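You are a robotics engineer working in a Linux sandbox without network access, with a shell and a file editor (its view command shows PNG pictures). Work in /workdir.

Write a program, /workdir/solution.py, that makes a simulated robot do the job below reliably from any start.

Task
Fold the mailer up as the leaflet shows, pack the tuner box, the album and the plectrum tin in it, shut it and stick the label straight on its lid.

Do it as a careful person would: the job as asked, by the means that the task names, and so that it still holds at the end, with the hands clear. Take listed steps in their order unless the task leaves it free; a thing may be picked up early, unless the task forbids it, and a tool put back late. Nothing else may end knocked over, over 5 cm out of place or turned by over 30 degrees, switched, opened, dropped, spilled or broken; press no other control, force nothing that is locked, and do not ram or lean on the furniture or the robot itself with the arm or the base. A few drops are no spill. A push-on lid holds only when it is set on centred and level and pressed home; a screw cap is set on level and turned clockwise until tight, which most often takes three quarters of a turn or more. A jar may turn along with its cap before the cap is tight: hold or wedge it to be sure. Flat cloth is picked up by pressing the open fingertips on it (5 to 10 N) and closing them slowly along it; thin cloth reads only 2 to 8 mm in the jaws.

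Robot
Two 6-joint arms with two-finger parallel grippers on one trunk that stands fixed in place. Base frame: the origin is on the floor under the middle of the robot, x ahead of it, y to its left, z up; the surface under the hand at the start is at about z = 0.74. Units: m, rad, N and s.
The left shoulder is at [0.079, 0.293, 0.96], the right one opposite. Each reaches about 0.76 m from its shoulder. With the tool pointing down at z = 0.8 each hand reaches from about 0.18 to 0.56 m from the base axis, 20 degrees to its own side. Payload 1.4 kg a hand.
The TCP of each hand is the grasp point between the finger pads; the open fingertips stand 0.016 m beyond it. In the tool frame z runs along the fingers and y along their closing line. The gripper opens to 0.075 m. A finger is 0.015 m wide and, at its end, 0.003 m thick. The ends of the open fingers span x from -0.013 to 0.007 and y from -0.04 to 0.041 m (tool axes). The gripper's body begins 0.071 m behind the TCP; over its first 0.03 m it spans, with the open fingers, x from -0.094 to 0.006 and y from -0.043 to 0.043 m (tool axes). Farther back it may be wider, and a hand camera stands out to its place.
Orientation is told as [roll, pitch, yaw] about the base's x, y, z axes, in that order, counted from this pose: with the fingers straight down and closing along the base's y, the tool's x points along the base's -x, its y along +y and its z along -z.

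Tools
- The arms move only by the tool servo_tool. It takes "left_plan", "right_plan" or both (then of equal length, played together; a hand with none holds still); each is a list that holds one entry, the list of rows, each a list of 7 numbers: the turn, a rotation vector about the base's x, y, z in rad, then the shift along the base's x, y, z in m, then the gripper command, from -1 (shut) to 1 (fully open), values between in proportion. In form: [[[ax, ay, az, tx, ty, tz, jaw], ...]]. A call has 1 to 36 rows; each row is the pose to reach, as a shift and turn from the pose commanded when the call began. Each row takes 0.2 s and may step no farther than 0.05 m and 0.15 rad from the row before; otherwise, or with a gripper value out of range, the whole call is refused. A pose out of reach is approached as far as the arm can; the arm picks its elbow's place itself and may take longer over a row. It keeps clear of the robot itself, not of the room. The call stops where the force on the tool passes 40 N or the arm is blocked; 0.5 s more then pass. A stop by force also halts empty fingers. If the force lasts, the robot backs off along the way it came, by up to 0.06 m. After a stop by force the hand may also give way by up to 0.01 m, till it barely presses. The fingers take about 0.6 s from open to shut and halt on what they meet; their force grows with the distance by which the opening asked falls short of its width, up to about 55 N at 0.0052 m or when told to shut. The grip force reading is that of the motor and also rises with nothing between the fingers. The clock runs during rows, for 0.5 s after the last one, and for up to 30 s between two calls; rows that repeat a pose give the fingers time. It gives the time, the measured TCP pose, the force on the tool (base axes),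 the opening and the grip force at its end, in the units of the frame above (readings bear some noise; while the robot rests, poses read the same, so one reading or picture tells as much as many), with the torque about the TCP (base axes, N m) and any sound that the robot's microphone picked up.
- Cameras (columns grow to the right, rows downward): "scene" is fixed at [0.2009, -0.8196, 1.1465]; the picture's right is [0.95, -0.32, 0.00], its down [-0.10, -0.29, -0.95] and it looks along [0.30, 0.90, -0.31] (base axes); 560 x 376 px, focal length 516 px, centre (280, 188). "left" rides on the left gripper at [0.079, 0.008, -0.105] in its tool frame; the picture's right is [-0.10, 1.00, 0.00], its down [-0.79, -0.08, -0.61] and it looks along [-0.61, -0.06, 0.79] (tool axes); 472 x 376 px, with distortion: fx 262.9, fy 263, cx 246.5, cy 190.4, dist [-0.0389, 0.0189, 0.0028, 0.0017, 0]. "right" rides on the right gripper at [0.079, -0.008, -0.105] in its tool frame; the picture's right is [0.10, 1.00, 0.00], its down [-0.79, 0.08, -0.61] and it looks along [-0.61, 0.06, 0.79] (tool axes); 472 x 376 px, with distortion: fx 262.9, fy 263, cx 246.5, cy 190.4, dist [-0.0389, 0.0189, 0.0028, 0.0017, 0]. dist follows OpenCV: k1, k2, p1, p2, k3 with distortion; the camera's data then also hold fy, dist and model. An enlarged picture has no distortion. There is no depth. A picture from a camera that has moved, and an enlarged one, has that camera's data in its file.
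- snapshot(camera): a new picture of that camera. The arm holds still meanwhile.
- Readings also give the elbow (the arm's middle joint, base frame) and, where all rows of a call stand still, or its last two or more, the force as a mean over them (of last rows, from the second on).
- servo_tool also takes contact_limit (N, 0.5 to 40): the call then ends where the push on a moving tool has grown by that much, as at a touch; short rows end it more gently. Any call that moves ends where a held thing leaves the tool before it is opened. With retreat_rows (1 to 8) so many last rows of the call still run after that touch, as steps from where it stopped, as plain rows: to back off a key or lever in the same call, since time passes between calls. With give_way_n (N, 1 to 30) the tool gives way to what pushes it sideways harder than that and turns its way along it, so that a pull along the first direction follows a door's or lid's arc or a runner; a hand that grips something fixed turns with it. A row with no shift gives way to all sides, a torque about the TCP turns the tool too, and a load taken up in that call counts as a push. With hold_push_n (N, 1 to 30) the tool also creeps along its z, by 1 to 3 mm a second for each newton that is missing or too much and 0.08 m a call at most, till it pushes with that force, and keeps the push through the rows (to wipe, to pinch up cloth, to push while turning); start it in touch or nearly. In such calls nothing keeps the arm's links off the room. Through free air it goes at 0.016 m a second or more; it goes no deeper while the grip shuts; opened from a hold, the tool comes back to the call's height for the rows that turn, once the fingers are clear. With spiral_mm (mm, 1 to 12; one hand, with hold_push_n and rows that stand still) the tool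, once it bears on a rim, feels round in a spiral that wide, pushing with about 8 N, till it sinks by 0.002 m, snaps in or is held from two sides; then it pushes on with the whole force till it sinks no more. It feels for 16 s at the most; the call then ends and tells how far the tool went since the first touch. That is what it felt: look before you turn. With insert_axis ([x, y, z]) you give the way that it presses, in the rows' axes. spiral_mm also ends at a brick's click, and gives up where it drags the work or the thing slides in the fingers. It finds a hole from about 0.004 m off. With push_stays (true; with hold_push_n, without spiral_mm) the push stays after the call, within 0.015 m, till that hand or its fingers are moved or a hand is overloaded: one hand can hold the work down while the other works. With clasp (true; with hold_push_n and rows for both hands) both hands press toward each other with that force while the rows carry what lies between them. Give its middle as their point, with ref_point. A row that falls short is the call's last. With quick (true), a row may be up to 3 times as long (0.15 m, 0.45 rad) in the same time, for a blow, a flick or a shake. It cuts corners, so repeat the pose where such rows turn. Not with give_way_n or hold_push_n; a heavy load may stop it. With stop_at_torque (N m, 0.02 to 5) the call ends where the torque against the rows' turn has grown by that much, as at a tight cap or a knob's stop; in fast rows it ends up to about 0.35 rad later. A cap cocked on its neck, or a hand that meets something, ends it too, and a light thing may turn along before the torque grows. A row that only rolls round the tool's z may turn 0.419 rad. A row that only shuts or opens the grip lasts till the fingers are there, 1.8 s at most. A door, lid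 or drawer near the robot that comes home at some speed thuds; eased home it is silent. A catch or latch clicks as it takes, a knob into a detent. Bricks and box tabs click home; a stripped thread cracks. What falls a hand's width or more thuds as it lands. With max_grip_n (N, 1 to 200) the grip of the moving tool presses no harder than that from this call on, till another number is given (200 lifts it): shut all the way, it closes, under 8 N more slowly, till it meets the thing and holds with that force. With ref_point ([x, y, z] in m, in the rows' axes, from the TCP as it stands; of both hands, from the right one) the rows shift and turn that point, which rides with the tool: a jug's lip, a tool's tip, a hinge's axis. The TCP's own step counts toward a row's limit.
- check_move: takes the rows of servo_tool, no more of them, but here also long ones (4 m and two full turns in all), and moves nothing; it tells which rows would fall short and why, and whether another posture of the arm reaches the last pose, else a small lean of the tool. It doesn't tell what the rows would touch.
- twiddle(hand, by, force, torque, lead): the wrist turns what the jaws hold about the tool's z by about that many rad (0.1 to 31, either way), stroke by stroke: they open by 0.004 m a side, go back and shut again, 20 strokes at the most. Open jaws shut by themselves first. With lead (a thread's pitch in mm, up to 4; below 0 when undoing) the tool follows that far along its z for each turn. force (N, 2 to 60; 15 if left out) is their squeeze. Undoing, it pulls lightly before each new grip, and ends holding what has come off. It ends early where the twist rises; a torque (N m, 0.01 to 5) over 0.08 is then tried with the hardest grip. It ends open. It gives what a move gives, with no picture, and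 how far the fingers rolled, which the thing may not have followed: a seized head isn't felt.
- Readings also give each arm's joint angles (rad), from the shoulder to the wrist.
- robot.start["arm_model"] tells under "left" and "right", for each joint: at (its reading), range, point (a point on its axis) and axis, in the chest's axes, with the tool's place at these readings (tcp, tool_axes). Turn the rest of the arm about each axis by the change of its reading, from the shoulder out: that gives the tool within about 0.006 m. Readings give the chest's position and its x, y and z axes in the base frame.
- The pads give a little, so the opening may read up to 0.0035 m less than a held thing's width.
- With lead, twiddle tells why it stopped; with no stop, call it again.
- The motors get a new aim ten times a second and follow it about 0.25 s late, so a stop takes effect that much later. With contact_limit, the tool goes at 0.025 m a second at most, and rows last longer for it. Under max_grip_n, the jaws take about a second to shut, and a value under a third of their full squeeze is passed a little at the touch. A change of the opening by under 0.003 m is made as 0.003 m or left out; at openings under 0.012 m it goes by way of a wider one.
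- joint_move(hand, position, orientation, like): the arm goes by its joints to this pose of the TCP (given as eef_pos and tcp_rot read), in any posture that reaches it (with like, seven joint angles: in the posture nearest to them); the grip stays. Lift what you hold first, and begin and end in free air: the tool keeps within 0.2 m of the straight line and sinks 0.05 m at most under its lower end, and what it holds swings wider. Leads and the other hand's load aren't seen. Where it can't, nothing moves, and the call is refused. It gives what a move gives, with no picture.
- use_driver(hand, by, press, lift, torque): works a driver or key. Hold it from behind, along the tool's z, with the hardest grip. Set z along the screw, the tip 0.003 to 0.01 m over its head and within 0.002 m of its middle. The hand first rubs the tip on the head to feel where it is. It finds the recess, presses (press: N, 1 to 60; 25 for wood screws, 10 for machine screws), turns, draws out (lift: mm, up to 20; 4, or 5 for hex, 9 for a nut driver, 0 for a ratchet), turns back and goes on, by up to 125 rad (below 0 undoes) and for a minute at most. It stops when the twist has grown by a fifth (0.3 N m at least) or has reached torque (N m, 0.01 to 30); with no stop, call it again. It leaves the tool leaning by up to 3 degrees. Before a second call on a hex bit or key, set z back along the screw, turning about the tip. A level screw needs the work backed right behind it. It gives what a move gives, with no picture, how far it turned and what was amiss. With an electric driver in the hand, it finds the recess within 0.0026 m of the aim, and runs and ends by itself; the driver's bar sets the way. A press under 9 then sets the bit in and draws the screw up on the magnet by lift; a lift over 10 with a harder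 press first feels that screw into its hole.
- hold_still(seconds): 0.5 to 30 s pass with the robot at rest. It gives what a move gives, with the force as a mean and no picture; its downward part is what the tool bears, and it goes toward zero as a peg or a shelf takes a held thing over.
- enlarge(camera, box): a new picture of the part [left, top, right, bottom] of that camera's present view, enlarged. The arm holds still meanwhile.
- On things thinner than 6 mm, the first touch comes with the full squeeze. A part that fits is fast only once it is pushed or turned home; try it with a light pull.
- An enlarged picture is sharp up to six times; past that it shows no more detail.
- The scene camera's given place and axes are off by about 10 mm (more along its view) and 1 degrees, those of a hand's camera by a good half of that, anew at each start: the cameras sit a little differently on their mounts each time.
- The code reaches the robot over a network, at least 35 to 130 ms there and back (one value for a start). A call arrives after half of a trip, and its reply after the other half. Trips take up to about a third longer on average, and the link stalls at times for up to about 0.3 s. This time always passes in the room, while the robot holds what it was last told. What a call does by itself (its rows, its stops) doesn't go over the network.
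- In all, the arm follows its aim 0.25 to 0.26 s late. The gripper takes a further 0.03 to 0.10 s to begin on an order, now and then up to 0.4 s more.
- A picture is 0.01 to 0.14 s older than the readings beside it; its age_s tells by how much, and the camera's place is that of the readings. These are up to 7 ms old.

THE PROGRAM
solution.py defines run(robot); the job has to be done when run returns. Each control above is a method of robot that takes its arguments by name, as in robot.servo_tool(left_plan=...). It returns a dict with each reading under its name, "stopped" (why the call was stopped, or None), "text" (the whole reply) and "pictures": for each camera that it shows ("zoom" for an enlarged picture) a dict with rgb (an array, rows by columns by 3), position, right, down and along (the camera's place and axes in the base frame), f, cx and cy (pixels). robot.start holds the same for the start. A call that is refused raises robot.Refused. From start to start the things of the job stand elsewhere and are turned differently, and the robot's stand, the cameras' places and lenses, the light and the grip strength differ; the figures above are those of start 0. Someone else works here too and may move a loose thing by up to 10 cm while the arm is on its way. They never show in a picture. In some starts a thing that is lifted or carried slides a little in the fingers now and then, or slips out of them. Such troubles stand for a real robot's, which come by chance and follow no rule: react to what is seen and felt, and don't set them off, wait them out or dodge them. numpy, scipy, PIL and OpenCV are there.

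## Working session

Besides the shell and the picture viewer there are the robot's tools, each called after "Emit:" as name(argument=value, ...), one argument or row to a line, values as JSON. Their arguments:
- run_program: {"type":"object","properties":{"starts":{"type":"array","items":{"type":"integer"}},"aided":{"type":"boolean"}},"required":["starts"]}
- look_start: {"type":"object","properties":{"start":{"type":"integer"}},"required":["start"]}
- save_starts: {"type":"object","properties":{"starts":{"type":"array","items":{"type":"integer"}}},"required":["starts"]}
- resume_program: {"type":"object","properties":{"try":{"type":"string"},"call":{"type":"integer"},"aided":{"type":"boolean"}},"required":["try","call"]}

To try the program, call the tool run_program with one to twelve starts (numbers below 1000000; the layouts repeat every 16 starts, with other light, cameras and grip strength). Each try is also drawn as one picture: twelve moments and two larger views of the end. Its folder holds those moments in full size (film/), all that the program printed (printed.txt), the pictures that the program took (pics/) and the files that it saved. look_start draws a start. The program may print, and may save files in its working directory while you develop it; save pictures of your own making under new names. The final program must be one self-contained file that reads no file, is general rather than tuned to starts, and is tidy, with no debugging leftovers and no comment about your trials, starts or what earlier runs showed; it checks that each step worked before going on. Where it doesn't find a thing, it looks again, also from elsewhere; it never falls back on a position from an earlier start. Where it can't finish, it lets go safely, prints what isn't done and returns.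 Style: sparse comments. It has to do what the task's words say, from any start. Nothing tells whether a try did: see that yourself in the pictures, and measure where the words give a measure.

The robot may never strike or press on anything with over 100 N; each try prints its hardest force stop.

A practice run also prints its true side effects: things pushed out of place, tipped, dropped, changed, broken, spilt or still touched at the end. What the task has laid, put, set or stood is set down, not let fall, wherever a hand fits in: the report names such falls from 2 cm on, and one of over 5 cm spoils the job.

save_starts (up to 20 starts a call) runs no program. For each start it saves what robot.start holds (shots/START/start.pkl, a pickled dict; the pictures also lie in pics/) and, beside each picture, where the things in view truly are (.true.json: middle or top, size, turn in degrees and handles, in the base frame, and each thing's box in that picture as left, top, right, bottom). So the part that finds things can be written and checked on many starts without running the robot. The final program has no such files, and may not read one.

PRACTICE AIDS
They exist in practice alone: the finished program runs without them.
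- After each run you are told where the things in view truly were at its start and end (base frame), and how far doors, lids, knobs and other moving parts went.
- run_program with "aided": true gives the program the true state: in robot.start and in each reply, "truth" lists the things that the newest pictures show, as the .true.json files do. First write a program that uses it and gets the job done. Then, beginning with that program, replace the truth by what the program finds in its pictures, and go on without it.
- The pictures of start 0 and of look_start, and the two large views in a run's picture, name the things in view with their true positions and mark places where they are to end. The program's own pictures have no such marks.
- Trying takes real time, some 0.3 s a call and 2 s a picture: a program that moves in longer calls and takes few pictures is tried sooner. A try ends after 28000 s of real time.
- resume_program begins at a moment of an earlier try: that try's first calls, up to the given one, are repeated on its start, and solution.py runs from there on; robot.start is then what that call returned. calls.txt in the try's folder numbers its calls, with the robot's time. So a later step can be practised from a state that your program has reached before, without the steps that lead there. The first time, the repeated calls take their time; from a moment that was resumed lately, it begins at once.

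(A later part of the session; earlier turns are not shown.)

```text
truly, at the start (base frame, m): mailer middle [0.339, -0.125, 0.741], turned -73.0 degrees; tuner box middle [0.286, 0.179, 0.749], turned -4.0 degrees; mailer inside top [0.343, -0.124, 0.743], turned -73.0 degrees; album middle [0.552, 0.269, 0.748], turned 117.0 degrees; plectrum tin middle [0.441, 0.218, 0.748], turned -142.0 degrees; label middle [0.551, -0.38, 0.815], turned -62.0 degrees; mailer front wall middle [0.246, -0.153, 0.741], turned to 0.0 degrees (shut 90.0, open 0.0); mailer left outer wall middle [0.3, 0.009, 0.741], turned to 0.0 degrees (shut 90.0, open 0.0); mailer back wall middle [0.433, -0.097, 0.741], turned to -0.0 degrees (shut 90.0, open 0.0); mailer left inner wall middle [0.28, 0.076, 0.741], turned to 0.0 degrees (shut 90.0, open 0.0); mailer left front ear middle [0.208, -0.023, 0.741], turned to -0.0 degrees (shut 90.0, open 0.0); mailer left back ear middle [0.394, 0.032, 0.741], turned to 0.0 degrees (shut 90.0, open 0.0); mailer left wall top middle [0.29, 0.043, 0.741], turned to 0.0 degrees (shut 90.0, open 0.0); mailer right outer wall middle [0.379, -0.259, 0.741], turned to 0.0 degrees (shut 90.0, open 0.0); mailer right front ear middle [0.285, -0.282, 0.741], turned to -0.0 degrees (shut 90.0, open 0.0); mailer left lid wing middle [0.493, 0.046, 0.741], turned to 0.0 degrees (shut 90.0, open 0.0)
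truly, at the end (base frame, m): mailer middle [0.358, -0.002, 0.741], turned -99.0 degrees; label middle [0.357, -0.028, 0.804], turned -100.0 degrees; mailer right wall top middle [0.342, -0.106, 0.804], turned to 91.8 degrees (shut 90.0, open 0.0); mailer left wall top middle [0.375, 0.101, 0.804], turned to 92.1 degrees (shut 90.0, open 0.0); mailer right lid wing middle [0.343, -0.097, 0.779], turned to 93.3 degrees (shut 90.0, open 0.0); mailer right outer wall middle [0.342, -0.11, 0.773], turned to 89.6 degrees (shut 90.0, open 0.0); mailer left lid wing middle [0.373, 0.092, 0.779], turned to 92.5 degrees (shut 90.0, open 0.0); mailer left outer wall middle [0.375, 0.105, 0.773], turned to 89.6 degrees (shut 90.0, open 0.0); mailer right inner wall middle [0.343, -0.103, 0.773], turned to 87.5 degrees (shut 90.0, open 0.0); mailer left inner wall middle [0.374, 0.098, 0.773], turned to 87.2 degrees (shut 90.0, open 0.0); mailer lid middle [0.359, -0.003, 0.802], turned to 90.9 degrees (shut 90.0, open 0.0); mailer front wall middle [0.292, 0.008, 0.773], turned to 89.3 degrees (shut 90.0, open 0.0); mailer tuck flap middle [0.295, 0.007, 0.772], turned to 88.7 degrees (shut 90.0, open 0.0)
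truly, parts that move: mailer front wall turns from 90 (shut) to 0 (open) degrees: 0 at the start, 0 to 146.4 on the way, 89.3 at the end; mailer left outer wall turns from 90 (shut) to 0 (open) degrees: 0 at the start, -0.1 to 90.4 on the way, 89.6 at the end; mailer back wall turns from 90 (shut) to 0 (open) degrees: -0 at the start, -0 to 146.9 on the way, 91.1 at the end; mailer left inner wall turns from 90 (shut) to 0 (open) degrees: 0 at the start, 0 to 109.6 on the way, 87.2 at the end; mailer left front ear turns from 90 (shut) to 0 (open) degrees: -0 at the start, -23.9 to 139.7 on the way, 89.6 at the end; mailer left back ear turns from 90 (shut) to 0 (open) degrees: 0 at the start, -26.4 to 150.8 on the way, 89.6 at the end; mailer left wall top turns from 90 (shut) to 0 (open) degrees: 0 at the start, 0 to 98 on the way, 92.1 at the end; mailer right outer wall turns from 90 (shut) to 0 (open) degrees: 0 at the start, 0 to 90.4 on the way, 89.6 at the end
DONE 20

start 66: the program ran to its end; ended at 1669 s after 737 calls; force stops 0; side effects: none; picture: runs/095_start66/film.png
truly, at the start (base frame, m): mailer middle [0.378, 0.014, 0.741], turned -82.0 degrees; tuner box middle [0.567, 0.339, 0.749], turned -69.0 degrees; mailer inside top [0.382, 0.014, 0.743], turned -82.0 degrees; album middle [0.435, 0.329, 0.748], turned 64.0 degrees; plectrum tin middle [0.343, 0.34, 0.748], turned -11.0 degrees; label middle [0.543, -0.262, 0.815], turned -94.0 degrees; mailer left inner wall middle [0.349, 0.221, 0.741], turned to 0.0 degrees (shut 90.0, open 0.0); mailer left wall top middle [0.353, 0.187, 0.741], turned to 0.0 degrees (shut 90.0, open 0.0); mailer left outer wall middle [0.358, 0.152, 0.741], turned to 0.0 degrees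 (shut 90.0, open 0.0); mailer left front ear middle [0.263, 0.134, 0.741], turned to -0.0 degrees (shut 90.0, open 0.0); mailer left back ear middle [0.455, 0.161, 0.741], turned to 0.0 degrees (shut 90.0, open 0.0); mailer front wall middle [0.281, 0.0, 0.741], turned to 0.0 degrees (shut 90.0, open 0.0); mailer right inner wall middle [0.407, -0.193, 0.741], turned to 0.0 degrees (shut 90.0, open 0.0); mailer left lid wing middle [0.555, 0.16, 0.741], turned to 0.0 degrees (shut 90.0, open 0.0); mailer right wall top middle [0.402, -0.159, 0.741], turned to 0.0 degrees (shut 90.0, open 0.0); mailer back wall middle [0.475, 0.027, 0.741], turned to -0.0 degrees (shut 90.0, open 0.0)
truly, at the end (base frame, m): label middle [0.352, -0.019, 0.804], turned -98.0 degrees; mailer left wall top middle [0.367, 0.107, 0.804], turned to 92.0 degrees (shut 90.0, open 0.0); mailer right wall top middle [0.341, -0.102, 0.804], turned to 91.6 degrees (shut 90.0, open 0.0); mailer left front ear middle [0.33, 0.112, 0.772], turned to 89.6 degrees (shut 90.0, open 0.0); mailer left lid wing middle [0.365, 0.098, 0.779], turned to 93.1 degrees (shut 90.0, open 0.0); mailer left outer wall middle [0.367, 0.111, 0.773], turned to 89.6 degrees (shut 90.0, open 0.0); mailer left inner wall middle [0.366, 0.103, 0.773], turned to 87.3 degrees (shut 90.0, open 0.0); mailer right lid wing middle [0.342, -0.092, 0.779], turned to 92.8 degrees (shut 90.0, open 0.0); mailer right outer wall middle [0.341, -0.105, 0.773], turned to 89.6 degrees (shut 90.0, open 0.0); mailer right inner wall middle [0.341, -0.098, 0.773], turned to 87.7 degrees (shut 90.0, open 0.0); mailer lid middle [0.354, 0.003, 0.802], turned to 90.9 degrees (shut 90.0, open 0.0); mailer front wall middle [0.287, 0.011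, 0.773], turned to 89.2 degrees (shut 90.0, open 0.0); mailer tuck flap middle [0.29, 0.011, 0.772], turned to 88.7 degrees (shut 90.0, open 0.0)
truly, parts that move: mailer left inner wall turns from 90 (shut) to 0 (open) degrees: 0 at the start, 0 to 110 on the way, 87.3 at the end; mailer left wall top turns from 90 (shut) to 0 (open) degrees: 0 at the start, 0 to 98 on the way, 92 at the end; mailer left outer wall turns from 90 (shut) to 0 (open) degrees: 0 at the start, 0 to 90.4 on the way, 89.6 at the end; mailer left front ear turns from 90 (shut) to 0 (open) degrees: -0 at the start, -25.6 to 142.4 on the way, 89.6 at the end; mailer left back ear turns from 90 (shut) to 0 (open) degrees: 0 at the start, -27.8 to 149.9 on the way, 89.6 at the end; mailer front wall turns from 90 (shut) to 0 (open) degrees: 0 at the start, 0 to 147 on the way, 89.2 at the end; mailer right inner wall turns from 90 (shut) to 0 (open) degrees: 0 at the start, 0 to 109.3 on the way, 87.7 at the end; mailer left lid wing turns from 90 (shut) to 0 (open) degrees: 0 at the start, 0 to 163 on the way, 93.1 at the end
DONE 20

start 67: the program ran to its end; ended at 1694 s after 792 calls; force stops 2, the hardest at 40 N; side effects: none; picture: runs/095_start67/film.png
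truly, at the start (base frame, m): mailer middle [0.364, -0.008, 0.741], turned -90.0 degrees; tuner box middle [0.432, 0.293, 0.749], turned 22.0 degrees; mailer inside top [0.368, -0.008, 0.743], turned -90.0 degrees; album middle [0.573, 0.24, 0.748], turned 86.0 degrees; plectrum tin middle [0.256, 0.31, 0.748], turned -111.0 degrees; label middle [0.484, -0.266, 0.815], turned -97.0 degrees; mailer right outer wall middle [0.362, -0.148, 0.741], turned to 0.0 degrees (shut 90.0, open 0.0); mailer right front ear middle [0.266, -0.142, 0.741], turned to -0.0 degrees (shut 90.0, open 0.0); mailer right wall top middle [0.362, -0.183, 0.741], turned to 0.0 degrees (shut 90.0, open 0.0); mailer front wall middle [0.266, -0.007, 0.741], turned to 0.0 degrees (shut 90.0, open 0.0); mailer right inner wall middle [0.362, -0.217, 0.741], turned to 0.0 degrees (shut 90.0, open 0.0); mailer right back ear middle [0.459, -0.144, 0.741], turned to 0.0 degrees (shut 90.0, open 0.0); mailer left inner wall middle [0.365, 0.201, 0.741], turned to 0.0 degrees (shut 90.0, open 0.0); mailer back wall middle [0.462, -0.009, 0.741], turned to -0.0 degrees (shut 90.0, open 0.0); mailer left wall top middle [0.365, 0.167, 0.741], turned to 0.0 degrees (shut 90.0, open 0.0); mailer left outer wall middle [0.365, 0.132, 0.741], turned to 0.0 degrees (shut 90.0, open 0.0)
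truly, at the end (base frame, m): mailer middle [0.382, 0.003, 0.741], turned -97.0 degrees; label middle [0.382, -0.021, 0.804], turned -98.0 degrees; mailer right wall top middle [0.369, -0.102, 0.804], turned to 92.0 degrees (shut 90.0, open 0.0); mailer left wall top middle [0.396, 0.107, 0.804], turned to 92.2 degrees (shut 90.0, open 0.0); mailer left front ear middle [0.359, 0.112, 0.772], turned to 89.6 degrees (shut 90.0, open 0.0); mailer left lid wing middle [0.394, 0.098, 0.779], turned to 92.8 degrees (shut 90.0, open 0.0); mailer right lid wing middle [0.369, -0.092, 0.779], turned to 92.7 degrees (shut 90.0, open 0.0); mailer right outer wall middle [0.368, -0.105, 0.773], turned to 89.6 degrees (shut 90.0, open 0.0); mailer left outer wall middle [0.396, 0.11, 0.773], turned to 89.6 degrees (shut 90.0, open 0.0); mailer left inner wall middle [0.395, 0.103, 0.773], turned to 87.1 degrees (shut 90.0, open 0.0); mailer right inner wall middle [0.369, -0.098, 0.773], turned to 87.3 degrees (shut 90.0, open 0.0); mailer lid middle [0.382, 0.003, 0.802], turned to 90.9 degrees (shut 90.0, open 0.0); label feeder middle [0.51, -0.269, 0.777], turned -97.0 degrees; mailer front wall middle [0.316, 0.011, 0.773], turned to 89.2 degrees (shut 90.0, open 0.0); mailer tuck flap middle [0.319, 0.011, 0.772], turned to 88.8 degrees (shut 90.0, open 0.0)
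truly, parts that move: mailer right outer wall turns from 90 (shut) to 0 (open) degrees: 0 at the start, 0 to 90.5 on the way, 89.6 at the end; mailer right front ear turns from 90 (shut) to 0 (open) degrees: -0 at the start, -25.7 to 152.4 on the way, 89.6 at the end; mailer right wall top turns from 90 (shut) to 0 (open) degrees: 0 at the start, 0 to 98.3 on the way, 92 at the end; mailer front wall turns from 90 (shut) to 0 (open) degrees: 0 at the start, 0 to 147 on the way, 89.2 at the end; mailer right inner wall turns from 90 (shut) to 0 (open) degrees: 0 at the start, -0.1 to 110.4 on the way, 87.3 at the end; mailer right back ear turns from 90 (shut) to 0 (open) degrees: 0 at the start, -13.5 to 158.6 on the way, 89.6 at the end; mailer left inner wall turns from 90 (shut) to 0 (open) degrees: 0 at the start, -0.1 to 105.2 on the way, 87.1 at the end; mailer back wall turns from 90 (shut) to 0 (open) degrees: -0 at the start, -0 to 148 on the way, 91.2 at the end
DONE 20

start 69: the program ran to its end; ended at 1737 s after 778 calls; force stops 0; side effects: none; picture: runs/095_start69/film.png
truly, at the start (base frame, m): mailer middle [0.324, -0.086, 0.741], turned -91.0 degrees; tuner box middle [0.447, 0.259, 0.749], turned -147.0 degrees; mailer inside top [0.328, -0.086, 0.743], turned -91.0 degrees; album middle [0.515, 0.158, 0.748], turned -170.0 degrees; plectrum tin middle [0.26, 0.208, 0.748], turned -129.0 degrees; label middle [0.468, -0.363, 0.815], turned -78.0 degrees; mailer left inner wall middle [0.326, 0.123, 0.741], turned to 0.0 degrees (shut 90.0, open 0.0); mailer left wall top middle [0.326, 0.088, 0.741], turned to 0.0 degrees (shut 90.0, open 0.0); mailer front wall middle [0.226, -0.085, 0.741], turned to 0.0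 degrees (shut 90.0, open 0.0); mailer left outer wall middle [0.325, 0.054, 0.741], turned to 0.0 degrees (shut 90.0, open 0.0); mailer left back ear middle [0.422, 0.047, 0.741], turned to 0.0 degrees (shut 90.0, open 0.0); mailer left front ear middle [0.229, 0.05, 0.741], turned to -0.0 degrees (shut 90.0, open 0.0); mailer right front ear middle [0.225, -0.22, 0.741], turned to -0.0 degrees (shut 90.0, open 0.0); mailer right outer wall middle [0.322, -0.226, 0.741], turned to 0.0 degrees (shut 90.0, open 0.0); mailer back wall middle [0.422, -0.088, 0.741], turned to -0.0 degrees (shut 90.0, open 0.0); mailer right wall top middle [0.321, -0.261, 0.741], turned to 0.0 degrees (shut 90.0, open 0.0)
truly, at the end (base frame, m): label middle [0.35, 0.001, 0.804], turned -95.0 degrees; mailer left wall top middle [0.356, 0.13, 0.804], turned to 91.2 degrees (shut 90.0, open 0.0); mailer right wall top middle [0.341, -0.08, 0.804], turned to 92.0 degrees (shut 90.0, open 0.0); mailer left front ear middle [0.319, 0.133, 0.772], turned to 89.6 degrees (shut 90.0, open 0.0); mailer left lid wing middle [0.354, 0.121, 0.779], turned to 92.8 degrees (shut 90.0, open 0.0); mailer left outer wall middle [0.356, 0.134, 0.773], turned to 89.6 degrees (shut 90.0, open 0.0); mailer left inner wall middle [0.355, 0.126, 0.773], turned to 88.1 degrees (shut 90.0, open 0.0); mailer right lid wing middle [0.341, -0.07, 0.779], turned to 92.9 degrees (shut 90.0, open 0.0); mailer right outer wall middle [0.341, -0.083, 0.773], turned to 89.6 degrees (shut 90.0, open 0.0); mailer right inner wall middle [0.341, -0.076, 0.773], turned to 87.3 degrees (shut 90.0, open 0.0); mailer lid middle [0.349, 0.025, 0.802], turned to 90.8 degrees (shut 90.0, open 0.0); mailer front wall middle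 [0.282, 0.03, 0.773], turned to 89.2 degrees (shut 90.0, open 0.0); mailer tuck flap middle [0.285, 0.03, 0.772], turned to 88.8 degrees (shut 90.0, open 0.0); label feeder middle [0.493, -0.358, 0.777], turned -78.0 degrees
truly, parts that move: mailer left inner wall turns from 90 (shut) to 0 (open) degrees: 0 at the start, -0.1 to 110.8 on the way, 88.1 at the end; mailer left wall top turns from 90 (shut) to 0 (open) degrees: 0 at the start, 0 to 98.1 on the way, 91.2 at the end; mailer front wall turns from 90 (shut) to 0 (open) degrees: 0 at the start, 0 to 147.1 on the way, 89.2 at the end; mailer left outer wall turns from 90 (shut) to 0 (open) degrees: 0 at the start, -0.1 to 90.4 on the way, 89.6 at the end; mailer left back ear turns from 90 (shut) to 0 (open) degrees: 0 at the start, -27.8 to 152.5 on the way, 89.6 at the end; mailer left front ear turns from 90 (shut) to 0 (open) degrees: -0 at the start, -26.1 to 145.5 on the way, 89.6 at the end; mailer right front ear turns from 90 (shut) to 0 (open) degrees: -0 at the start, -26.1 to 150.3 on the way, 89.6 at the end; mailer right outer wall turns from 90 (shut) to 0 (open) degrees: 0 at the start, 0 to 90.4 on the way, 89.6 at the end
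DONE 20

start 70: the program ran to its end; ended at 1214 s after 531 calls; force stops 1, the hardest at 40 N; side effects: ml box front is still touched; ml box right front ear is still touched; picture: runs/095_start70/film.png
truly, at the start (base frame, m): mailer middle [0.333, -0.123, 0.741], turned -93.0 degrees; tuner box middle [0.37, 0.202, 0.749], turned 116.0 degrees; mailer inside top [0.337, -0.123, 0.743], turned -93.0 degrees; album middle [0.613, 0.132, 0.748], turned 165.0 degrees; plectrum tin middle [0.275, 0.187, 0.748], turned -89.0 degrees; label middle [0.505, -0.37, 0.815], turned -95.0 degrees; mailer left front ear middle [0.244, 0.017, 0.741], turned to -0.0 degrees (shut 90.0, open 0.0); mailer left wall top middle [0.343, 0.052, 0.741], turned to 0.0 degrees (shut 90.0, open 0.0); mailer left inner wall middle [0.345, 0.086, 0.741], turned to 0.0 degrees (shut 90.0, open 0.0); mailer left outer wall middle [0.341, 0.017, 0.741], turned to 0.0 degrees (shut 90.0, open 0.0); mailer front wall middle [0.235, -0.117, 0.741], turned to 0.0 degrees (shut 90.0, open 0.0); mailer right outer wall middle [0.324, -0.263, 0.741], turned to 0.0 degrees (shut 90.0, open 0.0); mailer right front ear middle [0.228, -0.252, 0.741], turned to -0.0 degrees (shut 90.0, open 0.0); mailer right wall top middle [0.322, -0.297, 0.741], turned to 0.0 degrees (shut 90.0, open 0.0); mailer back wall middle [0.431, -0.129, 0.741], turned to -0.0 degrees (shut 90.0, open 0.0); mailer right back ear middle [0.421, -0.263, 0.741], turned to 0.0 degrees (shut 90.0, open 0.0)
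truly, at the end (base frame, m): mailer middle [0.341, 0.019, 0.742], turned -92.0 degrees; mailer inside top [0.345, 0.019, 0.743], turned -92.0 degrees; label middle [0.505, -0.37, 0.815], turned -95.0 degrees; mailer right front ear middle [0.301, -0.085, 0.772], turned to 89.7 degrees (shut 90.0, open 0.0); mailer right outer wall middle [0.336, -0.12, 0.748], turned to 11.1 degrees (shut 90.0, open 0.0); mailer front wall middle [0.275, 0.021, 0.773], turned to 90.4 degrees (shut 90.0, open 0.0); mailer right back ear middle [0.375, -0.088, 0.772], turned to 88.7 degrees (shut 90.0, open 0.0); mailer right wall top middle [0.335, -0.152, 0.757], turned to 60.7 degrees (shut 90.0, open 0.0); mailer right inner wall middle [0.335, -0.161, 0.79], turned to 3.7 degrees (shut 90.0, open 0.0); mailer left inner wall middle [0.345, 0.12, 0.773], turned to 86.8 degrees (shut 90.0, open 0.0); mailer left wall top middle [0.345, 0.124, 0.804], turned to 92.6 degrees (shut 90.0, open 0.0); mailer left outer wall middle [0.345, 0.128, 0.773], turned to 89.6 degrees (shut 90.0, open 0.0); mailer right lid wing middle [0.406, -0.104, 0.871], turned to 0.2 degrees (shut 90.0, open 0.0); mailer back wall middle [0.409, 0.017, 0.773], turned to 88.9 degrees (shut 90.0, open 0.0); mailer lid middle [0.41, 0.017, 0.87], turned to 0.2 degrees (shut 90.0, open 0.0); mailer left lid wing middle [0.414, 0.137, 0.871], turned to 0.3 degrees (shut 90.0, open 0.0)
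truly, parts that move: mailer left front ear turns from 90 (shut) to 0 (open) degrees: -0 at the start, -24.4 to 147.8 on the way, 89.6 at the end; mailer left wall top turns from 90 (shut) to 0 (open) degrees: 0 at the start, 0 to 98.1 on the way, 92.6 at the end; mailer left inner wall turns from 90 (shut) to 0 (open) degrees: 0 at the start, -0.1 to 109.4 on the way, 86.8 at the end; mailer left outer wall turns from 90 (shut) to 0 (open) degrees: 0 at the start, -0.1 to 90.4 on the way, 89.6 at the end; mailer front wall turns from 90 (shut) to 0 (open) degrees: 0 at the start, 0 to 146.6 on the way, 90.4 at the end; mailer right outer wall turns from 90 (shut) to 0 (open) degrees: 0 at the start, -0.1 to 56.5 on the way, 11.1 at the end; mailer right front ear turns from 90 (shut) to 0 (open) degrees: -0 at the start, -24.4 to 148.2 on the way, 89.7 at the end; mailer right wall top turns from 90 (shut) to 0 (open) degrees: 0 at the start, 0 to 107.3 on the way, 60.7 at the end
STOPPED at 9 lock the right side a side wall was missed

start 71: the program ran to its end; ended at 1291 s after 559 calls; force stops 0; side effects: ml box front is still touched; ml box right front ear is still touched; picture: runs/095_start71/film.png
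truly, at the start (base frame, m): mailer middle [0.357, -0.152, 0.741], turned -107.0 degrees; tuner box middle [0.413, 0.193, 0.749], turned -82.0 degrees; mailer inside top [0.361, -0.154, 0.743], turned -107.0 degrees; album middle [0.608, 0.075, 0.748], turned 138.0 degrees; plectrum tin middle [0.297, 0.194, 0.748], turned 51.0 degrees; label middle [0.445, -0.439, 0.815], turned -88.0 degrees; mailer left front ear middle [0.304, 0.005, 0.741], turned to -0.0 degrees (shut 90.0, open 0.0); mailer left inner wall middle [0.419, 0.047, 0.741], turned to 0.0 degrees (shut 90.0, open 0.0); mailer left wall top middle [0.409, 0.014, 0.741], turned to 0.0 degrees (shut 90.0, open 0.0); mailer left outer wall middle [0.398, -0.019, 0.741], turned to 0.0 degrees (shut 90.0, open 0.0); mailer right outer wall middle [0.315, -0.286, 0.741], turned to 0.0 degrees (shut 90.0, open 0.0); mailer right wall top middle [0.305, -0.319, 0.741], turned to 0.0 degrees (shut 90.0, open 0.0); mailer front wall middle [0.263, -0.123, 0.741], turned to 0.0 degrees (shut 90.0, open 0.0); mailer back wall middle [0.451, -0.182, 0.741], turned to -0.0 degrees (shut 90.0, open 0.0); mailer right front ear middle [0.224, -0.253, 0.741], turned to -0.0 degrees (shut 90.0, open 0.0); mailer right back ear middle [0.409, -0.31, 0.741], turned to 0.0 degrees (shut 90.0, open 0.0)
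truly, at the end (base frame, m): mailer middle [0.35, 0.023, 0.742], turned -89.0 degrees; tuner box middle [0.405, 0.402, 0.749], turned 18.0 degrees; mailer inside top [0.354, 0.023, 0.743], turned -89.0 degrees; plectrum tin middle [0.292, 0.398, 0.748], turned -131.0 degrees; label middle [0.445, -0.439, 0.815], turned -88.0 degrees; mailer right front ear middle [0.316, -0.083, 0.771], turned to 90.0 degrees (shut 90.0, open 0.0); mailer right inner wall middle [0.353, -0.131, 0.775], turned to 38.0 degrees (shut 90.0, open 0.0); mailer right outer wall middle [0.353, -0.117, 0.742], turned to 1.1 degrees (shut 90.0, open 0.0); mailer right back ear middle [0.389, -0.082, 0.772], turned to 90.0 degrees (shut 90.0, open 0.0); mailer front wall middle [0.284, 0.022, 0.773], turned to 90.9 degrees (shut 90.0, open 0.0); mailer right wall top middle [0.353, -0.149, 0.746], turned to 87.0 degrees (shut 90.0, open 0.0); mailer left inner wall middle [0.349, 0.124, 0.773], turned to 87.5 degrees (shut 90.0, open 0.0); mailer left wall top middle [0.349, 0.128, 0.804], turned to 91.8 degrees (shut 90.0, open 0.0); mailer left outer wall middle [0.349, 0.131, 0.773], turned to 89.6 degrees (shut 90.0, open 0.0); mailer right lid wing middle [0.421, -0.097, 0.871], turned to 0.1 degrees (shut 90.0, open 0.0); mailer back wall middle [0.418, 0.024, 0.773], turned to 88.9 degrees (shut 90.0, open 0.0)
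truly, parts that move: mailer left front ear turns from 90 (shut) to 0 (open) degrees: -0 at the start, -23.2 to 147.5 on the way, 89.6 at the end; mailer left inner wall turns from 90 (shut) to 0 (open) degrees: 0 at the start, 0 to 111 on the way, 87.5 at the end; mailer left wall top turns from 90 (shut) to 0 (open) degrees: 0 at the start, 0 to 98.1 on the way, 91.8 at the end; mailer left outer wall turns from 90 (shut) to 0 (open) degrees: 0 at the start, -0.1 to 90.4 on the way, 89.6 at the end; mailer right outer wall turns from 90 (shut) to 0 (open) degrees: 0 at the start, -7.9 to 45.7 on the way, 1.1 at the end; mailer right wall top turns from 90 (shut) to 0 (open) degrees: 0 at the start, 0 to 156.7 on the way, 87 at the end; mailer front wall turns from 90 (shut) to 0 (open) degrees: 0 at the start, 0 to 146.2 on the way, 90.9 at the end; mailer back wall turns from 90 (shut) to 0 (open) degrees: -0 at the start, -0 to 147.8 on the way, 88.9 at the end
STOPPED at 9 lock the right side a side wall was missed

start 77: the program ran to its end; ended at 1785 s after 805 calls; force stops 1, the hardest at 40 N; side effects: none; picture: runs/095_start77/film.png
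truly, at the start (base frame, m): mailer middle [0.337, -0.132, 0.741], turned -63.0 degrees; tuner box middle [0.33, 0.212, 0.749], turned -102.0 degrees; mailer inside top [0.341, -0.13, 0.743], turned -63.0 degrees; album middle [0.486, 0.19, 0.748], turned 24.0 degrees; plectrum tin middle [0.23, 0.155, 0.748], turned 2.0 degrees; label middle [0.479, -0.434, 0.815], turned -84.0 degrees; mailer left back ear middle [0.361, 0.032, 0.741], turned to 0.0 degrees (shut 90.0, open 0.0); mailer right outer wall middle [0.401, -0.256, 0.741], turned to 0.0 degrees (shut 90.0, open 0.0); mailer right front ear middle [0.313, -0.296, 0.741], turned to -0.0 degrees (shut 90.0, open 0.0); mailer left inner wall middle [0.241, 0.054, 0.741], turned to 0.0 degrees (shut 90.0, open 0.0); mailer front wall middle [0.25, -0.177, 0.741], turned to 0.0 degrees (shut 90.0, open 0.0); mailer left wall top middle [0.257, 0.023, 0.741], turned to 0.0 degrees (shut 90.0, open 0.0); mailer left outer wall middle [0.273, -0.008, 0.741], turned to 0.0 degrees (shut 90.0, open 0.0); mailer right wall top middle [0.417, -0.287, 0.741], turned to 0.0 degrees (shut 90.0, open 0.0); mailer left lid wing middle [0.456, 0.065, 0.741], turned to 0.0 degrees (shut 90.0, open 0.0); mailer right inner wall middle [0.433, -0.318, 0.741], turned to 0.0 degrees (shut 90.0, open 0.0)
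truly, at the end (base frame, m): label middle [0.357, -0.004, 0.804], turned -97.0 degrees; mailer left wall top middle [0.367, 0.123, 0.804], turned to 92.0 degrees (shut 90.0, open 0.0); mailer right wall top middle [0.345, -0.086, 0.804], turned to 92.0 degrees (shut 90.0, open 0.0); mailer left lid wing middle [0.365, 0.114, 0.779], turned to 92.2 degrees (shut 90.0, open 0.0); mailer left outer wall middle [0.367, 0.127, 0.773], turned to 89.6 degrees (shut 90.0, open 0.0); mailer left inner wall middle [0.366, 0.12, 0.773], turned to 87.4 degrees (shut 90.0, open 0.0); mailer right lid wing middle [0.345, -0.076, 0.779], turned to 93.5 degrees (shut 90.0, open 0.0); mailer right outer wall middle [0.344, -0.089, 0.773], turned to 89.6 degrees (shut 90.0, open 0.0); mailer right inner wall middle [0.345, -0.082, 0.773], turned to 87.3 degrees (shut 90.0, open 0.0); mailer lid middle [0.356, 0.019, 0.802], turned to 90.8 degrees (shut 90.0, open 0.0); mailer front wall middle [0.289, 0.026, 0.773], turned to 89.2 degrees (shut 90.0, open 0.0); mailer tuck flap middle [0.292, 0.025, 0.772], turned to 88.8 degrees (shut 90.0, open 0.0); mailer back wall middle [0.421, 0.012, 0.773], turned to 91.2 degrees (shut 90.0, open 0.0)
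truly, parts that move: mailer left back ear turns from 90 (shut) to 0 (open) degrees: 0 at the start, -27.8 to 156.9 on the way, 89.6 at the end; mailer right outer wall turns from 90 (shut) to 0 (open) degrees: 0 at the start, 0 to 90.4 on the way, 89.6 at the end; mailer right front ear turns from 90 (shut) to 0 (open) degrees: -0 at the start, -26.8 to 148.2 on the way, 89.6 at the end; mailer left inner wall turns from 90 (shut) to 0 (open) degrees: 0 at the start, -0.1 to 107.8 on the way, 87.4 at the end; mailer front wall turns from 90 (shut) to 0 (open) degrees: 0 at the start, 0 to 147.4 on the way, 89.2 at the end; mailer left wall top turns from 90 (shut) to 0 (open) degrees: 0 at the start, 0 to 98.2 on the way, 92 at the end; mailer left outer wall turns from 90 (shut) to 0 (open) degrees: 0 at the start, -0.1 to 90.4 on the way, 89.6 at the end; mailer right wall top turns from 90 (shut) to 0 (open) degrees: 0 at the start, 0 to 98.3 on the way, 92 at the end
DONE 20

start 78: the program ran to its end; ended at 1636 s after 713 calls; force stops 1, the hardest at 40 N; side effects: none; picture: runs/095_start78/film.png
truly, at the start (base frame, m): mailer middle [0.417, 0.032, 0.741], turned -97.0 degrees; tuner box middle [0.447, 0.367, 0.749], turned 156.0 degrees; mailer inside top [0.421, 0.031, 0.743], turned -97.0 degrees; album middle [0.632, 0.252, 0.748], turned 25.0 degrees; plectrum tin middle [0.334, 0.291, 0.748], turned -149.0 degrees; label middle [0.595, -0.215, 0.815], turned -100.0 degrees; mailer left inner wall middle [0.444, 0.239, 0.741], turned to 0.0 degrees (shut 90.0, open 0.0); mailer left wall top middle [0.439, 0.205, 0.741], turned to 0.0 degrees (shut 90.0, open 0.0); mailer left front ear middle [0.338, 0.178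, 0.741], turned to -0.0 degrees (shut 90.0, open 0.0); mailer right front ear middle [0.304, -0.089, 0.741], turned to -0.0 degrees (shut 90.0, open 0.0); mailer left outer wall middle [0.435, 0.171, 0.741], turned to 0.0 degrees (shut 90.0, open 0.0); mailer front wall middle [0.32, 0.044, 0.741], turned to 0.0 degrees (shut 90.0, open 0.0); mailer right outer wall middle [0.399, -0.107, 0.741], turned to 0.0 degrees (shut 90.0, open 0.0); mailer right wall top middle [0.394, -0.142, 0.741], turned to 0.0 degrees (shut 90.0, open 0.0); mailer right inner wall middle [0.39, -0.176, 0.741], turned to 0.0 degrees (shut 90.0, open 0.0); mailer left back ear middle [0.53, 0.153, 0.741], turned to 0.0 degrees (shut 90.0, open 0.0)
truly, at the end (base frame, m): label middle [0.364, 0.004, 0.804], turned -92.0 degrees; mailer right wall top middle [0.362, -0.078, 0.804], turned to 92.5 degrees (shut 90.0, open 0.0); mailer left wall top middle [0.365, 0.133, 0.804], turned to 92.0 degrees (shut 90.0, open 0.0); mailer right lid wing middle [0.361, -0.068, 0.779], turned to 93.1 degrees (shut 90.0, open 0.0); mailer right outer wall middle [0.362, -0.081, 0.773], turned to 89.6 degrees (shut 90.0, open 0.0); mailer left lid wing middle [0.365, 0.123, 0.779], turned to 93.1 degrees (shut 90.0, open 0.0); mailer right inner wall middle [0.362, -0.074, 0.773], turned to 86.9 degrees (shut 90.0, open 0.0); mailer left outer wall middle [0.365, 0.136, 0.773], turned to 89.6 degrees (shut 90.0, open 0.0); mailer left inner wall middle [0.365, 0.129, 0.773], turned to 87.3 degrees (shut 90.0, open 0.0); mailer lid middle [0.364, 0.027, 0.802], turned to 90.9 degrees (shut 90.0, open 0.0); mailer front wall middle [0.296, 0.029, 0.773], turned to 89.2 degrees (shut 90.0, open 0.0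); mailer tuck flap middle [0.299, 0.028, 0.772], turned to 88.8 degrees (shut 90.0, open 0.0)
truly, parts that move: mailer left inner wall turns from 90 (shut) to 0 (open) degrees: 0 at the start, 0 to 110.8 on the way, 87.3 at the end; mailer left wall top turns from 90 (shut) to 0 (open) degrees: 0 at the start, 0 to 99 on the way, 92 at the end; mailer left front ear turns from 90 (shut) to 0 (open) degrees: -0 at the start, -15.9 to 144.8 on the way, 89.6 at the end; mailer right front ear turns from 90 (shut) to 0 (open) degrees: -0 at the start, -15.9 to 153.2 on the way, 89.6 at the end; mailer left outer wall turns from 90 (shut) to 0 (open) degrees: 0 at the start, 0 to 90.4 on the way, 89.6 at the end; mailer front wall turns from 90 (shut) to 0 (open) degrees: 0 at the start, 0 to 143.5 on the way, 89.2 at the end; mailer right outer wall turns from 90 (shut) to 0 (open) degrees: 0 at the start, 0 to 90.4 on the way, 89.6 at the end; mailer right wall top turns from 90 (shut) to 0 (open) degrees: 0 at the start, 0 to 98.3 on the way, 92.5 at the end
DONE 20

start 79: the program ran to its end; ended at 1885 s after 808 calls; force stops 1, the hardest at 40 N; side effects: none; picture: runs/095_start79/film.png
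truly, at the start (base frame, m): mailer middle [0.325, -0.094, 0.741], turned -110.0 degrees; tuner box middle [0.369, 0.216, 0.749], turned -56.0 degrees; mailer inside top [0.329, -0.096, 0.743], turned -110.0 degrees; album middle [0.554, 0.086, 0.748], turned -31.0 degrees; plectrum tin middle [0.247, 0.179, 0.748], turned -79.0 degrees; label middle [0.528, -0.445, 0.815], turned -85.0 degrees; mailer left front ear middle [0.281, 0.066, 0.741], turned to -0.0 degrees (shut 90.0, open 0.0); mailer right outer wall middle [0.276, -0.225, 0.741], turned to 0.0 degrees (shut 90.0, open 0.0); mailer front wall middle [0.233, -0.06, 0.741], turned to 0.0 degrees (shut 90.0, open 0.0); mailer back wall middle [0.417, -0.128, 0.741], turned to -0.0 degrees (shut 90.0, open 0.0); mailer left inner wall middle [0.398, 0.102, 0.741], turned to 0.0 degrees (shut 90.0, open 0.0); mailer left wall top middle [0.386, 0.07, 0.741], turned to 0.0 degrees (shut 90.0, open 0.0); mailer left outer wall middle [0.374, 0.037, 0.741], turned to 0.0 degrees (shut 90.0, open 0.0); mailer right front ear middle [0.187, -0.187, 0.741], turned to -0.0 degrees (shut 90.0, open 0.0); mailer right wall top middle [0.264, -0.258, 0.741], turned to 0.0 degrees (shut 90.0, open 0.0); mailer right back ear middle [0.368, -0.254, 0.741], turned to 0.0 degrees (shut 90.0, open 0.0)
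truly, at the end (base frame, m): mailer middle [0.366, 0.013, 0.741], turned -90.0 degrees; label middle [0.592, -0.459, 0.816], turned -59.0 degrees; mailer left wall top middle [0.366, 0.118, 0.804], turned to 92.6 degrees (shut 90.0, open 0.0); mailer lid middle [0.366, 0.013, 0.802], turned to 90.8 degrees (shut 90.0, open 0.0); mailer left lid wing middle [0.366, 0.109, 0.779], turned to 92.6 degrees (shut 90.0, open 0.0); mailer back wall middle [0.432, 0.013, 0.773], turned to 91.2 degrees (shut 90.0, open 0.0); mailer left inner wall middle [0.366, 0.114, 0.773], turned to 86.7 degrees (shut 90.0, open 0.0); mailer left outer wall middle [0.366, 0.121, 0.773], turned to 89.6 degrees (shut 90.0, open 0.0); mailer right wall top middle [0.365, -0.092, 0.804], turned to 92.6 degrees (shut 90.0, open 0.0); mailer front wall middle [0.299, 0.013, 0.773], turned to 89.2 degrees (shut 90.0, open 0.0); mailer tuck flap middle [0.302, 0.013, 0.772], turned to 88.8 degrees (shut 90.0, open 0.0); mailer right lid wing middle [0.365, -0.083, 0.779], turned to 92.7 degrees (shut 90.0, open 0.0); mailer right inner wall middle [0.365, -0.088, 0.773], turned to 86.7 degrees (shut 90.0, open 0.0); mailer right outer wall middle [0.365, -0.096, 0.773], turned to 89.6 degrees (shut 90.0, open 0.0); leaflet middle [0.846, -0.036, 0.873], turned -89.0 degrees
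truly, parts that move: mailer left front ear turns from 90 (shut) to 0 (open) degrees: -0 at the start, -21 to 143.5 on the way, 89.6 at the end; mailer right outer wall turns from 90 (shut) to 0 (open) degrees: 0 at the start, 0 to 90.4 on the way, 89.6 at the end; mailer front wall turns from 90 (shut) to 0 (open) degrees: 0 at the start, 0 to 145.3 on the way, 89.2 at the end; mailer back wall turns from 90 (shut) to 0 (open) degrees: -0 at the start, -0 to 147.1 on the way, 91.2 at the end; mailer left inner wall turns from 90 (shut) to 0 (open) degrees: 0 at the start, 0 to 110.3 on the way, 86.7 at the end; mailer left wall top turns from 90 (shut) to 0 (open) degrees: 0 at the start, 0 to 99 on the way, 92.6 at the end; mailer left outer wall turns from 90 (shut) to 0 (open) degrees: 0 at the start, -0.1 to 90.4 on the way, 89.6 at the end; mailer right front ear turns from 90 (shut) to 0 (open) degrees: -0 at the start, -21 to 152.3 on the way, 89.6 at the end
STOPPED at 18 stick the label on the label isn't in the hand
```

```bash
cd /workdir; cp solution.py keep_095.py; python3 rep.py 095 150
```

```text
##### 095_start56
[3] !! call 161 stopped: stopped in row 2 (right hand): the held thing left the tool
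[3] !! call 202 stopped: stopped in row 2 (left hand): force at 40 N (the readings are from after the stop); the commanded pose is now the mea
[3] !! call 218 stopped: stopped in row 24 (right hand): force at 40 N (the readings are from after the stop); the commanded pose is now the m
[4] look 263 2 share 0.65 moved [ 3. -1.] -0.7 err [-0.3 1.1] 1.0 back 8/7.7(0.0) wing_l 0/10.1(0.0)
[13] == 13 pack the plectrum tin | call 538 t 1169 | (0.359 0.010 -1) tuner [ 0 -43 12] -90/0 album [ -2 -35 29] -90/0 plect [-2 51 11] -90/0
[18] held label [-5.8 3.2 1.2] [-0.2 0.1 -0.1] 0.22 0.89
[19] == 19 stick the label on | call 735 t 1625 | (0.349 0.012 -2) label [ 4 -23 64] 89/2
[20] == 20 smooth the label | call 766 t 1697 |
##### 095_start59
[13] == 13 pack the plectrum tin | call 607 t 1275 | (0.355 0.015 -2) tuner [ -2 -42 12] -90/0 album [ -6 -41 29] -88/0 plect [-2 49 11] -89/0
[17] !! call 723 stopped: stopped in row 2 (left hand): the held thing left the tool
[18] held label [4.3 0.6 2. ] [-0.6 -0.3 -0.8] 0.23 0.76
[19] == 19 stick the label on | call 810 t 1729 | (0.349 0.018 -2) label [ 2 -24 64] -90/2
[20] == 20 smooth the label | call 845 t 1800 |
##### 095_start65
[5] plan front_ear_plan r 0 [ 50 49 51 0 0 14 20 45 91 116]
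[13] == 13 pack the plectrum tin | call 507 t 1106 | (0.362 0.000 -6) tuner [ -2 -41 12] -90/0 album [ -4 -43 29] -89/0 plect [ 0 47 11] -90/0
[14] !! call 538 stopped: stopped in row 19 (left hand): the held thing left the tool
[18] held label [-16.6 -0. -0. ] [ 0. 0.3 -0.1] 0.16 0.01
[18] FAILED: the label isn't in the hand
[18] held label [ 1.1 -0.8 -1.8] [-0.1 -0.7 6.7] 0.24 0.84
[19] == 19 stick the label on | call 747 t 1652 |
[20] == 20 smooth the label | call 777 t 1720 | (0.358 -0.002 -9) label [ 3 -26 64] 89/2
##### 095_start66
[2] !! call 55 stopped: stopped in row 3 (left hand): the held thing left the tool
[3] !! call 132 stopped: stopped in row 2 (right hand): the held thing left the tool
[5] plan front_ear_plan r 0 [ 78 76 76 0 2 23 26 40 74 103]
[13] == 13 pack the plectrum tin | call 487 t 1094 | (0.341 0.010 -2) tuner [ -2 -45 12] -88/0 album [ -3 -41 29] -87/0 plect [ 0 47 11] -89/0
[18] held label [-1.8 0.5 0.2] [-0.9 0.3 1.7] 0.23 0.9
[19] == 19 stick the label on | call 705 t 1597 | (0.354 0.003 -7) label [ 1 -22 64] 89/2
[20] == 20 smooth the label | call 737 t 1669 |
##### 095_start67
[3] !! call 171 stopped: stopped in row 4 (left hand): force at 40 N (the readings are from after the stop); the commanded pose is now the mea
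[5] plan front_ear_plan r 0 [160 158 158 0 0 11 13 8 0 0]
[5] plan front_ear_plan r 0 [160 158 158 0 0 11 15 36 71 89]
[9] !! call 415 stopped: stopped in row 6 (right hand): force at 40 N (the readings are from after the stop); the commanded pose is now the me
[13] == 13 pack the plectrum tin | call 523 t 1119 | (0.381 0.023 -10) tuner [ -2 -42 12] 89/0 album [ -3 -36 29] -88/0 plect [ 0 46 11] -90/0
[13] sight 527 r 0.35 [-2.1 1. 0.9]
[13] look 557 3 share 0.45 moved [1. 0.] -0.2 err [-0.2 1.1] 0.4 inner_l 91/85.9(0.0) top_r 88/93.3(0.0) inner_r 92/86.0(0.0)
[18] held label [ 1.8 -0.4 0.5] [-0.8 0.9 2.6] 0.21 0.89
[18] held label [ 1.4 -2.5 -0.7] [-1.4 1. 2.1] 0.22 0.66
[18] held label [ 1.2 1. -0. ] [-1. 0.4 2.6] 0.22 0.67
[19] == 19 stick the label on | call 760 t 1623 |
[20] == 20 smooth the label | call 792 t 1694 | (0.382 0.003 -7) label [ 3 -24 64] 89/2
##### 095_start68
[3] !! call 210 stopped: stopped in row 4 (left hand): force at 40 N (the readings are from after the stop); the commanded pose is now the mea
[3] FAILED: the front wall was missed
[4] !! call 322 the right forearm leant on something, up to 5 N
[4] !! call 324 the right forearm leant on something, up to 6 N
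[4] !! call 325 the right forearm leant on something, up to 4 N
[9] sight 536 r 0.71 [ -4.9 -18.7 -1. ]
[9] !! call 543 stopped: stopped in row 1 (right hand): the held thing left the tool
[11] item album 0.0 0.0
[13] == 13 pack the plectrum tin | call 664 t 1318 | (0.383 0.014 -2) tuner [ 1 -42 12] 89/0 album [ 2 -46 29] -87/0 plect [ 5 47 11] -90/0
[18] held label [-3.9 0.1 -0. ] [-0.7 0.3 -0.9] 0.22 0.89
[19] == 19 stick the label on | call 865 t 1781 |
[20] == 20 smooth the label | call 897 t 1850 |
##### 095_start69
[3] !! call 160 right hand out of reach, : row 1 (row 1: the arm would meet the robot's body; short by 0.003 m and 0.017 rad)
[3] !! call 162 right hand out of reach, : row 4 (row 4: the arm would meet the robot's body; short by 0.009 m and 0.017 rad)
[3] !! call 198 right hand out of reach, : row 8 (row 8: the arm would meet the robot's body; short by 0.011 m and 0.052 rad)
[13] == 13 pack the plectrum tin | call 537 t 1178 | (0.357 0.020 -2) tuner [ -1 -43 12] -90/0 album [ -5 -41 29] -87/0 plect [ 1 48 11] 88/0
[17] !! call 655 stopped: stopped in row 2 (left hand): the held thing left the tool
[18] held label [ 0.5 -0.6 0.3] [ 0.6 0.3 -5.9] 0.21 0.91
[19] == 19 stick the label on | call 746 t 1666 |
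[20] == 20 smooth the label | call 778 t 1737 |
##### 095_start70
[1] label 1.1462476
[2] !! call 65 stopped: stopped in row 2 (left hand): force at 40 N (the readings are from after the stop); the commanded pose is now the mea
[9] FAILED: a side wall didn't click home
[9] look 428 3 share 0.70 moved [ 3. 12.] -0.1 err [0. 2.1] 0.3 top_l 88/93.2(0.8) inner_l 92/86.1(0.0) outer_r 15/None(0.6) top_r 0/61.1(0.3) inner_r 66/
[9] FAILED: a side wall was missed
[9] look 460 3 share 0.72 moved [7. 4.] 0.3 err [1.2 1. ] 0.5 top_l 88/93.1(0.7) inner_l 92/86.2(0.0) outer_r 15/None(0.4) top_r 0/None(0.3) inner_r 66/3.
[9] look 471 3 share 0.65 moved [-5. 7.] -0.1 err [-0.6 1.2] 0.6 top_r 0/60.9(0.2) inner_r 66/3.8(0.9)
[9] look 477 3 share 0.70 moved [ 2. -1.] -0.6 err [0.7 0. ] -0.0 front 89/None(0.8) top_l 88/93.1(0.8) inner_l 91/86.3(0.0) top_r 0/60.8(0.3) inner_r 66/
[9] FAILED: a side wall was missed
[9] look 509 3 share 0.70 moved [5. 4.] 0.2 err [1.1 0.4] -0.1 top_l 88/92.8(0.8) inner_l 91/86.5(0.0) outer_r 14/None(0.4) top_r 1/60.7(0.3) inner_r 64/3
[9] FAILED: a side wall was missed
[9] STOPPED at 9 lock the right side a side wall was missed
##### 095_start71
[9] FAILED: a side wall didn't click home
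[9] look 458 3 share 0.68 moved [6. 9.] 1.9 err [1.9 5.8] -0.3 top_l 88/92.4(0.9) inner_l 91/86.9(0.9) outer_r 0/None(0.4) top_r 39/None(0.9) inner_r 90/3
[9] FAILED: a side wall was missed
[9] look 489 3 share 0.64 moved [5. 3.] 0.3 err [2.5 4.4] 0.3 top_l 88/92.3(0.9) inner_l 91/87.1(0.9) outer_r 0/None(0.1) top_r 39/None(0.9) inner_r 85/37
[9] look 500 3 share 0.64 moved [-0. 7.] -0.1 err [-0.2 5.1] -0.1 top_r 39/84.5(0.9) inner_r 85/37.0(0.4) fear_r 77/86.1(0.3)
[9] look 506 3 share 0.67 moved [ 2. -1.] -0.2 err [1.8 4. ] 0.7 front 89/None(0.9) top_l 88/92.2(0.9) inner_l 91/87.1(0.9) inner_r 85/37.0(0.3) fear_r 77
[9] FAILED: a side wall was missed
[9] look 538 3 share 0.69 moved [7. 7.] -0.2 err [2.2 6.7] -0.1 top_l 88/92.1(0.9) inner_l 91/87.3(0.9) outer_r -3/None(0.4) top_r 34/None(0.8) inner_r 93
[9] FAILED: a side wall was missed
[9] STOPPED at 9 lock the right side a side wall was missed
##### 095_start77
[3] !! call 213 stopped: stopped in row 4 (left hand): force at 40 N (the readings are from after the stop); the commanded pose is now the mea
[3] !! call 221 right hand out of reach, : row 8 (row 8: the arm would meet the robot's body; short by 0.003 m and 0.035 rad)
[13] == 13 pack the plectrum tin | call 569 t 1214 | (0.364 0.021 -4) tuner [ -2 -45 12] -89/0 album [ 0 -44 29] -88/0 plect [-3 44 11] -88/0
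[17] look 700 3 share 0.62 moved [-4. -4.] 0.3 err [ 1.7 -3.2] -0.6 lid 76/74.2(0.4) tuck 91/100.8(0.5) top_l 88/92.2(0.8) inner_l 91/87.2(0.0) top_r 88/92
[18] held label [ 2. -1.2 -2.3] [-1.1 -0.7 -3.3] 0.23 0.71
[19] == 19 stick the label on | call 773 t 1714 |
[20] == 20 smooth the label | call 805 t 1785 |
##### 095_start78
[2] item plectrum tin 0.44081768 0.66
[2] !! call 73 stopped: stopped in row 2 (left hand): force at 40 N (the readings are from after the stop); the commanded pose is now the mea
[13] == 13 pack the plectrum tin | call 485 t 1093 | (0.364 0.026 0) tuner [ 1 -41 12] -90/0 album [ -1 -40 29] -86/0 plect [-1 50 11] -90/0
[18] held label [-1.2 9. 0.5] [-1.3 0.5 0.6] 0.22 0.88
[19] == 19 stick the label on | call 683 t 1566 |
[20] == 20 smooth the label | call 713 t 1636 |
##### 095_start79
[1] label 0.9868556
[1] label 1.2927307
[4] !! call 274 right hand out of reach, : row 3 (row 3: the arm would meet the robot's body; short by 0.007 m and 0.017 rad)
[13] == 13 pack the plectrum tin | call 532 t 1190 | (0.362 0.015 2) tuner [ 0 -41 12] -89/0 album [ -7 -37 29] 89/0 plect [-1 47 11] -90/0
[18] !! call 686 stopped: stopped in row 1 (right hand): the held thing left the tool
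[18] held label [-0.2 18.1 -0.2] [0. 0.6 0.4] 0.16 0.02
[18] FAILED: the label isn't in the hand
[18] !! call 724 stopped: stopped in row 18 (right hand): the held thing left the tool
[18] held label [-0.2 -0.1 -0.1] [-0.1 1. 0.2] 0.42 0.02
[18] FAILED: the label isn't in the hand
[18] !! call 761 stopped: stopped in row 10 (right hand): the held thing left the tool
[18] held label [-14.1 0. 23.8] [ 0.1 -0. 0. ] 0.16 0.03
[18] FAILED: the label isn't in the hand
[18] !! call 798 stopped: stopped in row 8 (right hand): force at 40 N (the readings are from after the stop); the commanded pose is now the me
[18] held label [-0.1 -0. -0.1] [-0.1 -0. 0. ] 0.14 0.03
[18] FAILED: the label isn't in the hand
[18] STOPPED at 18 stick the label on the label isn't in the hand
```

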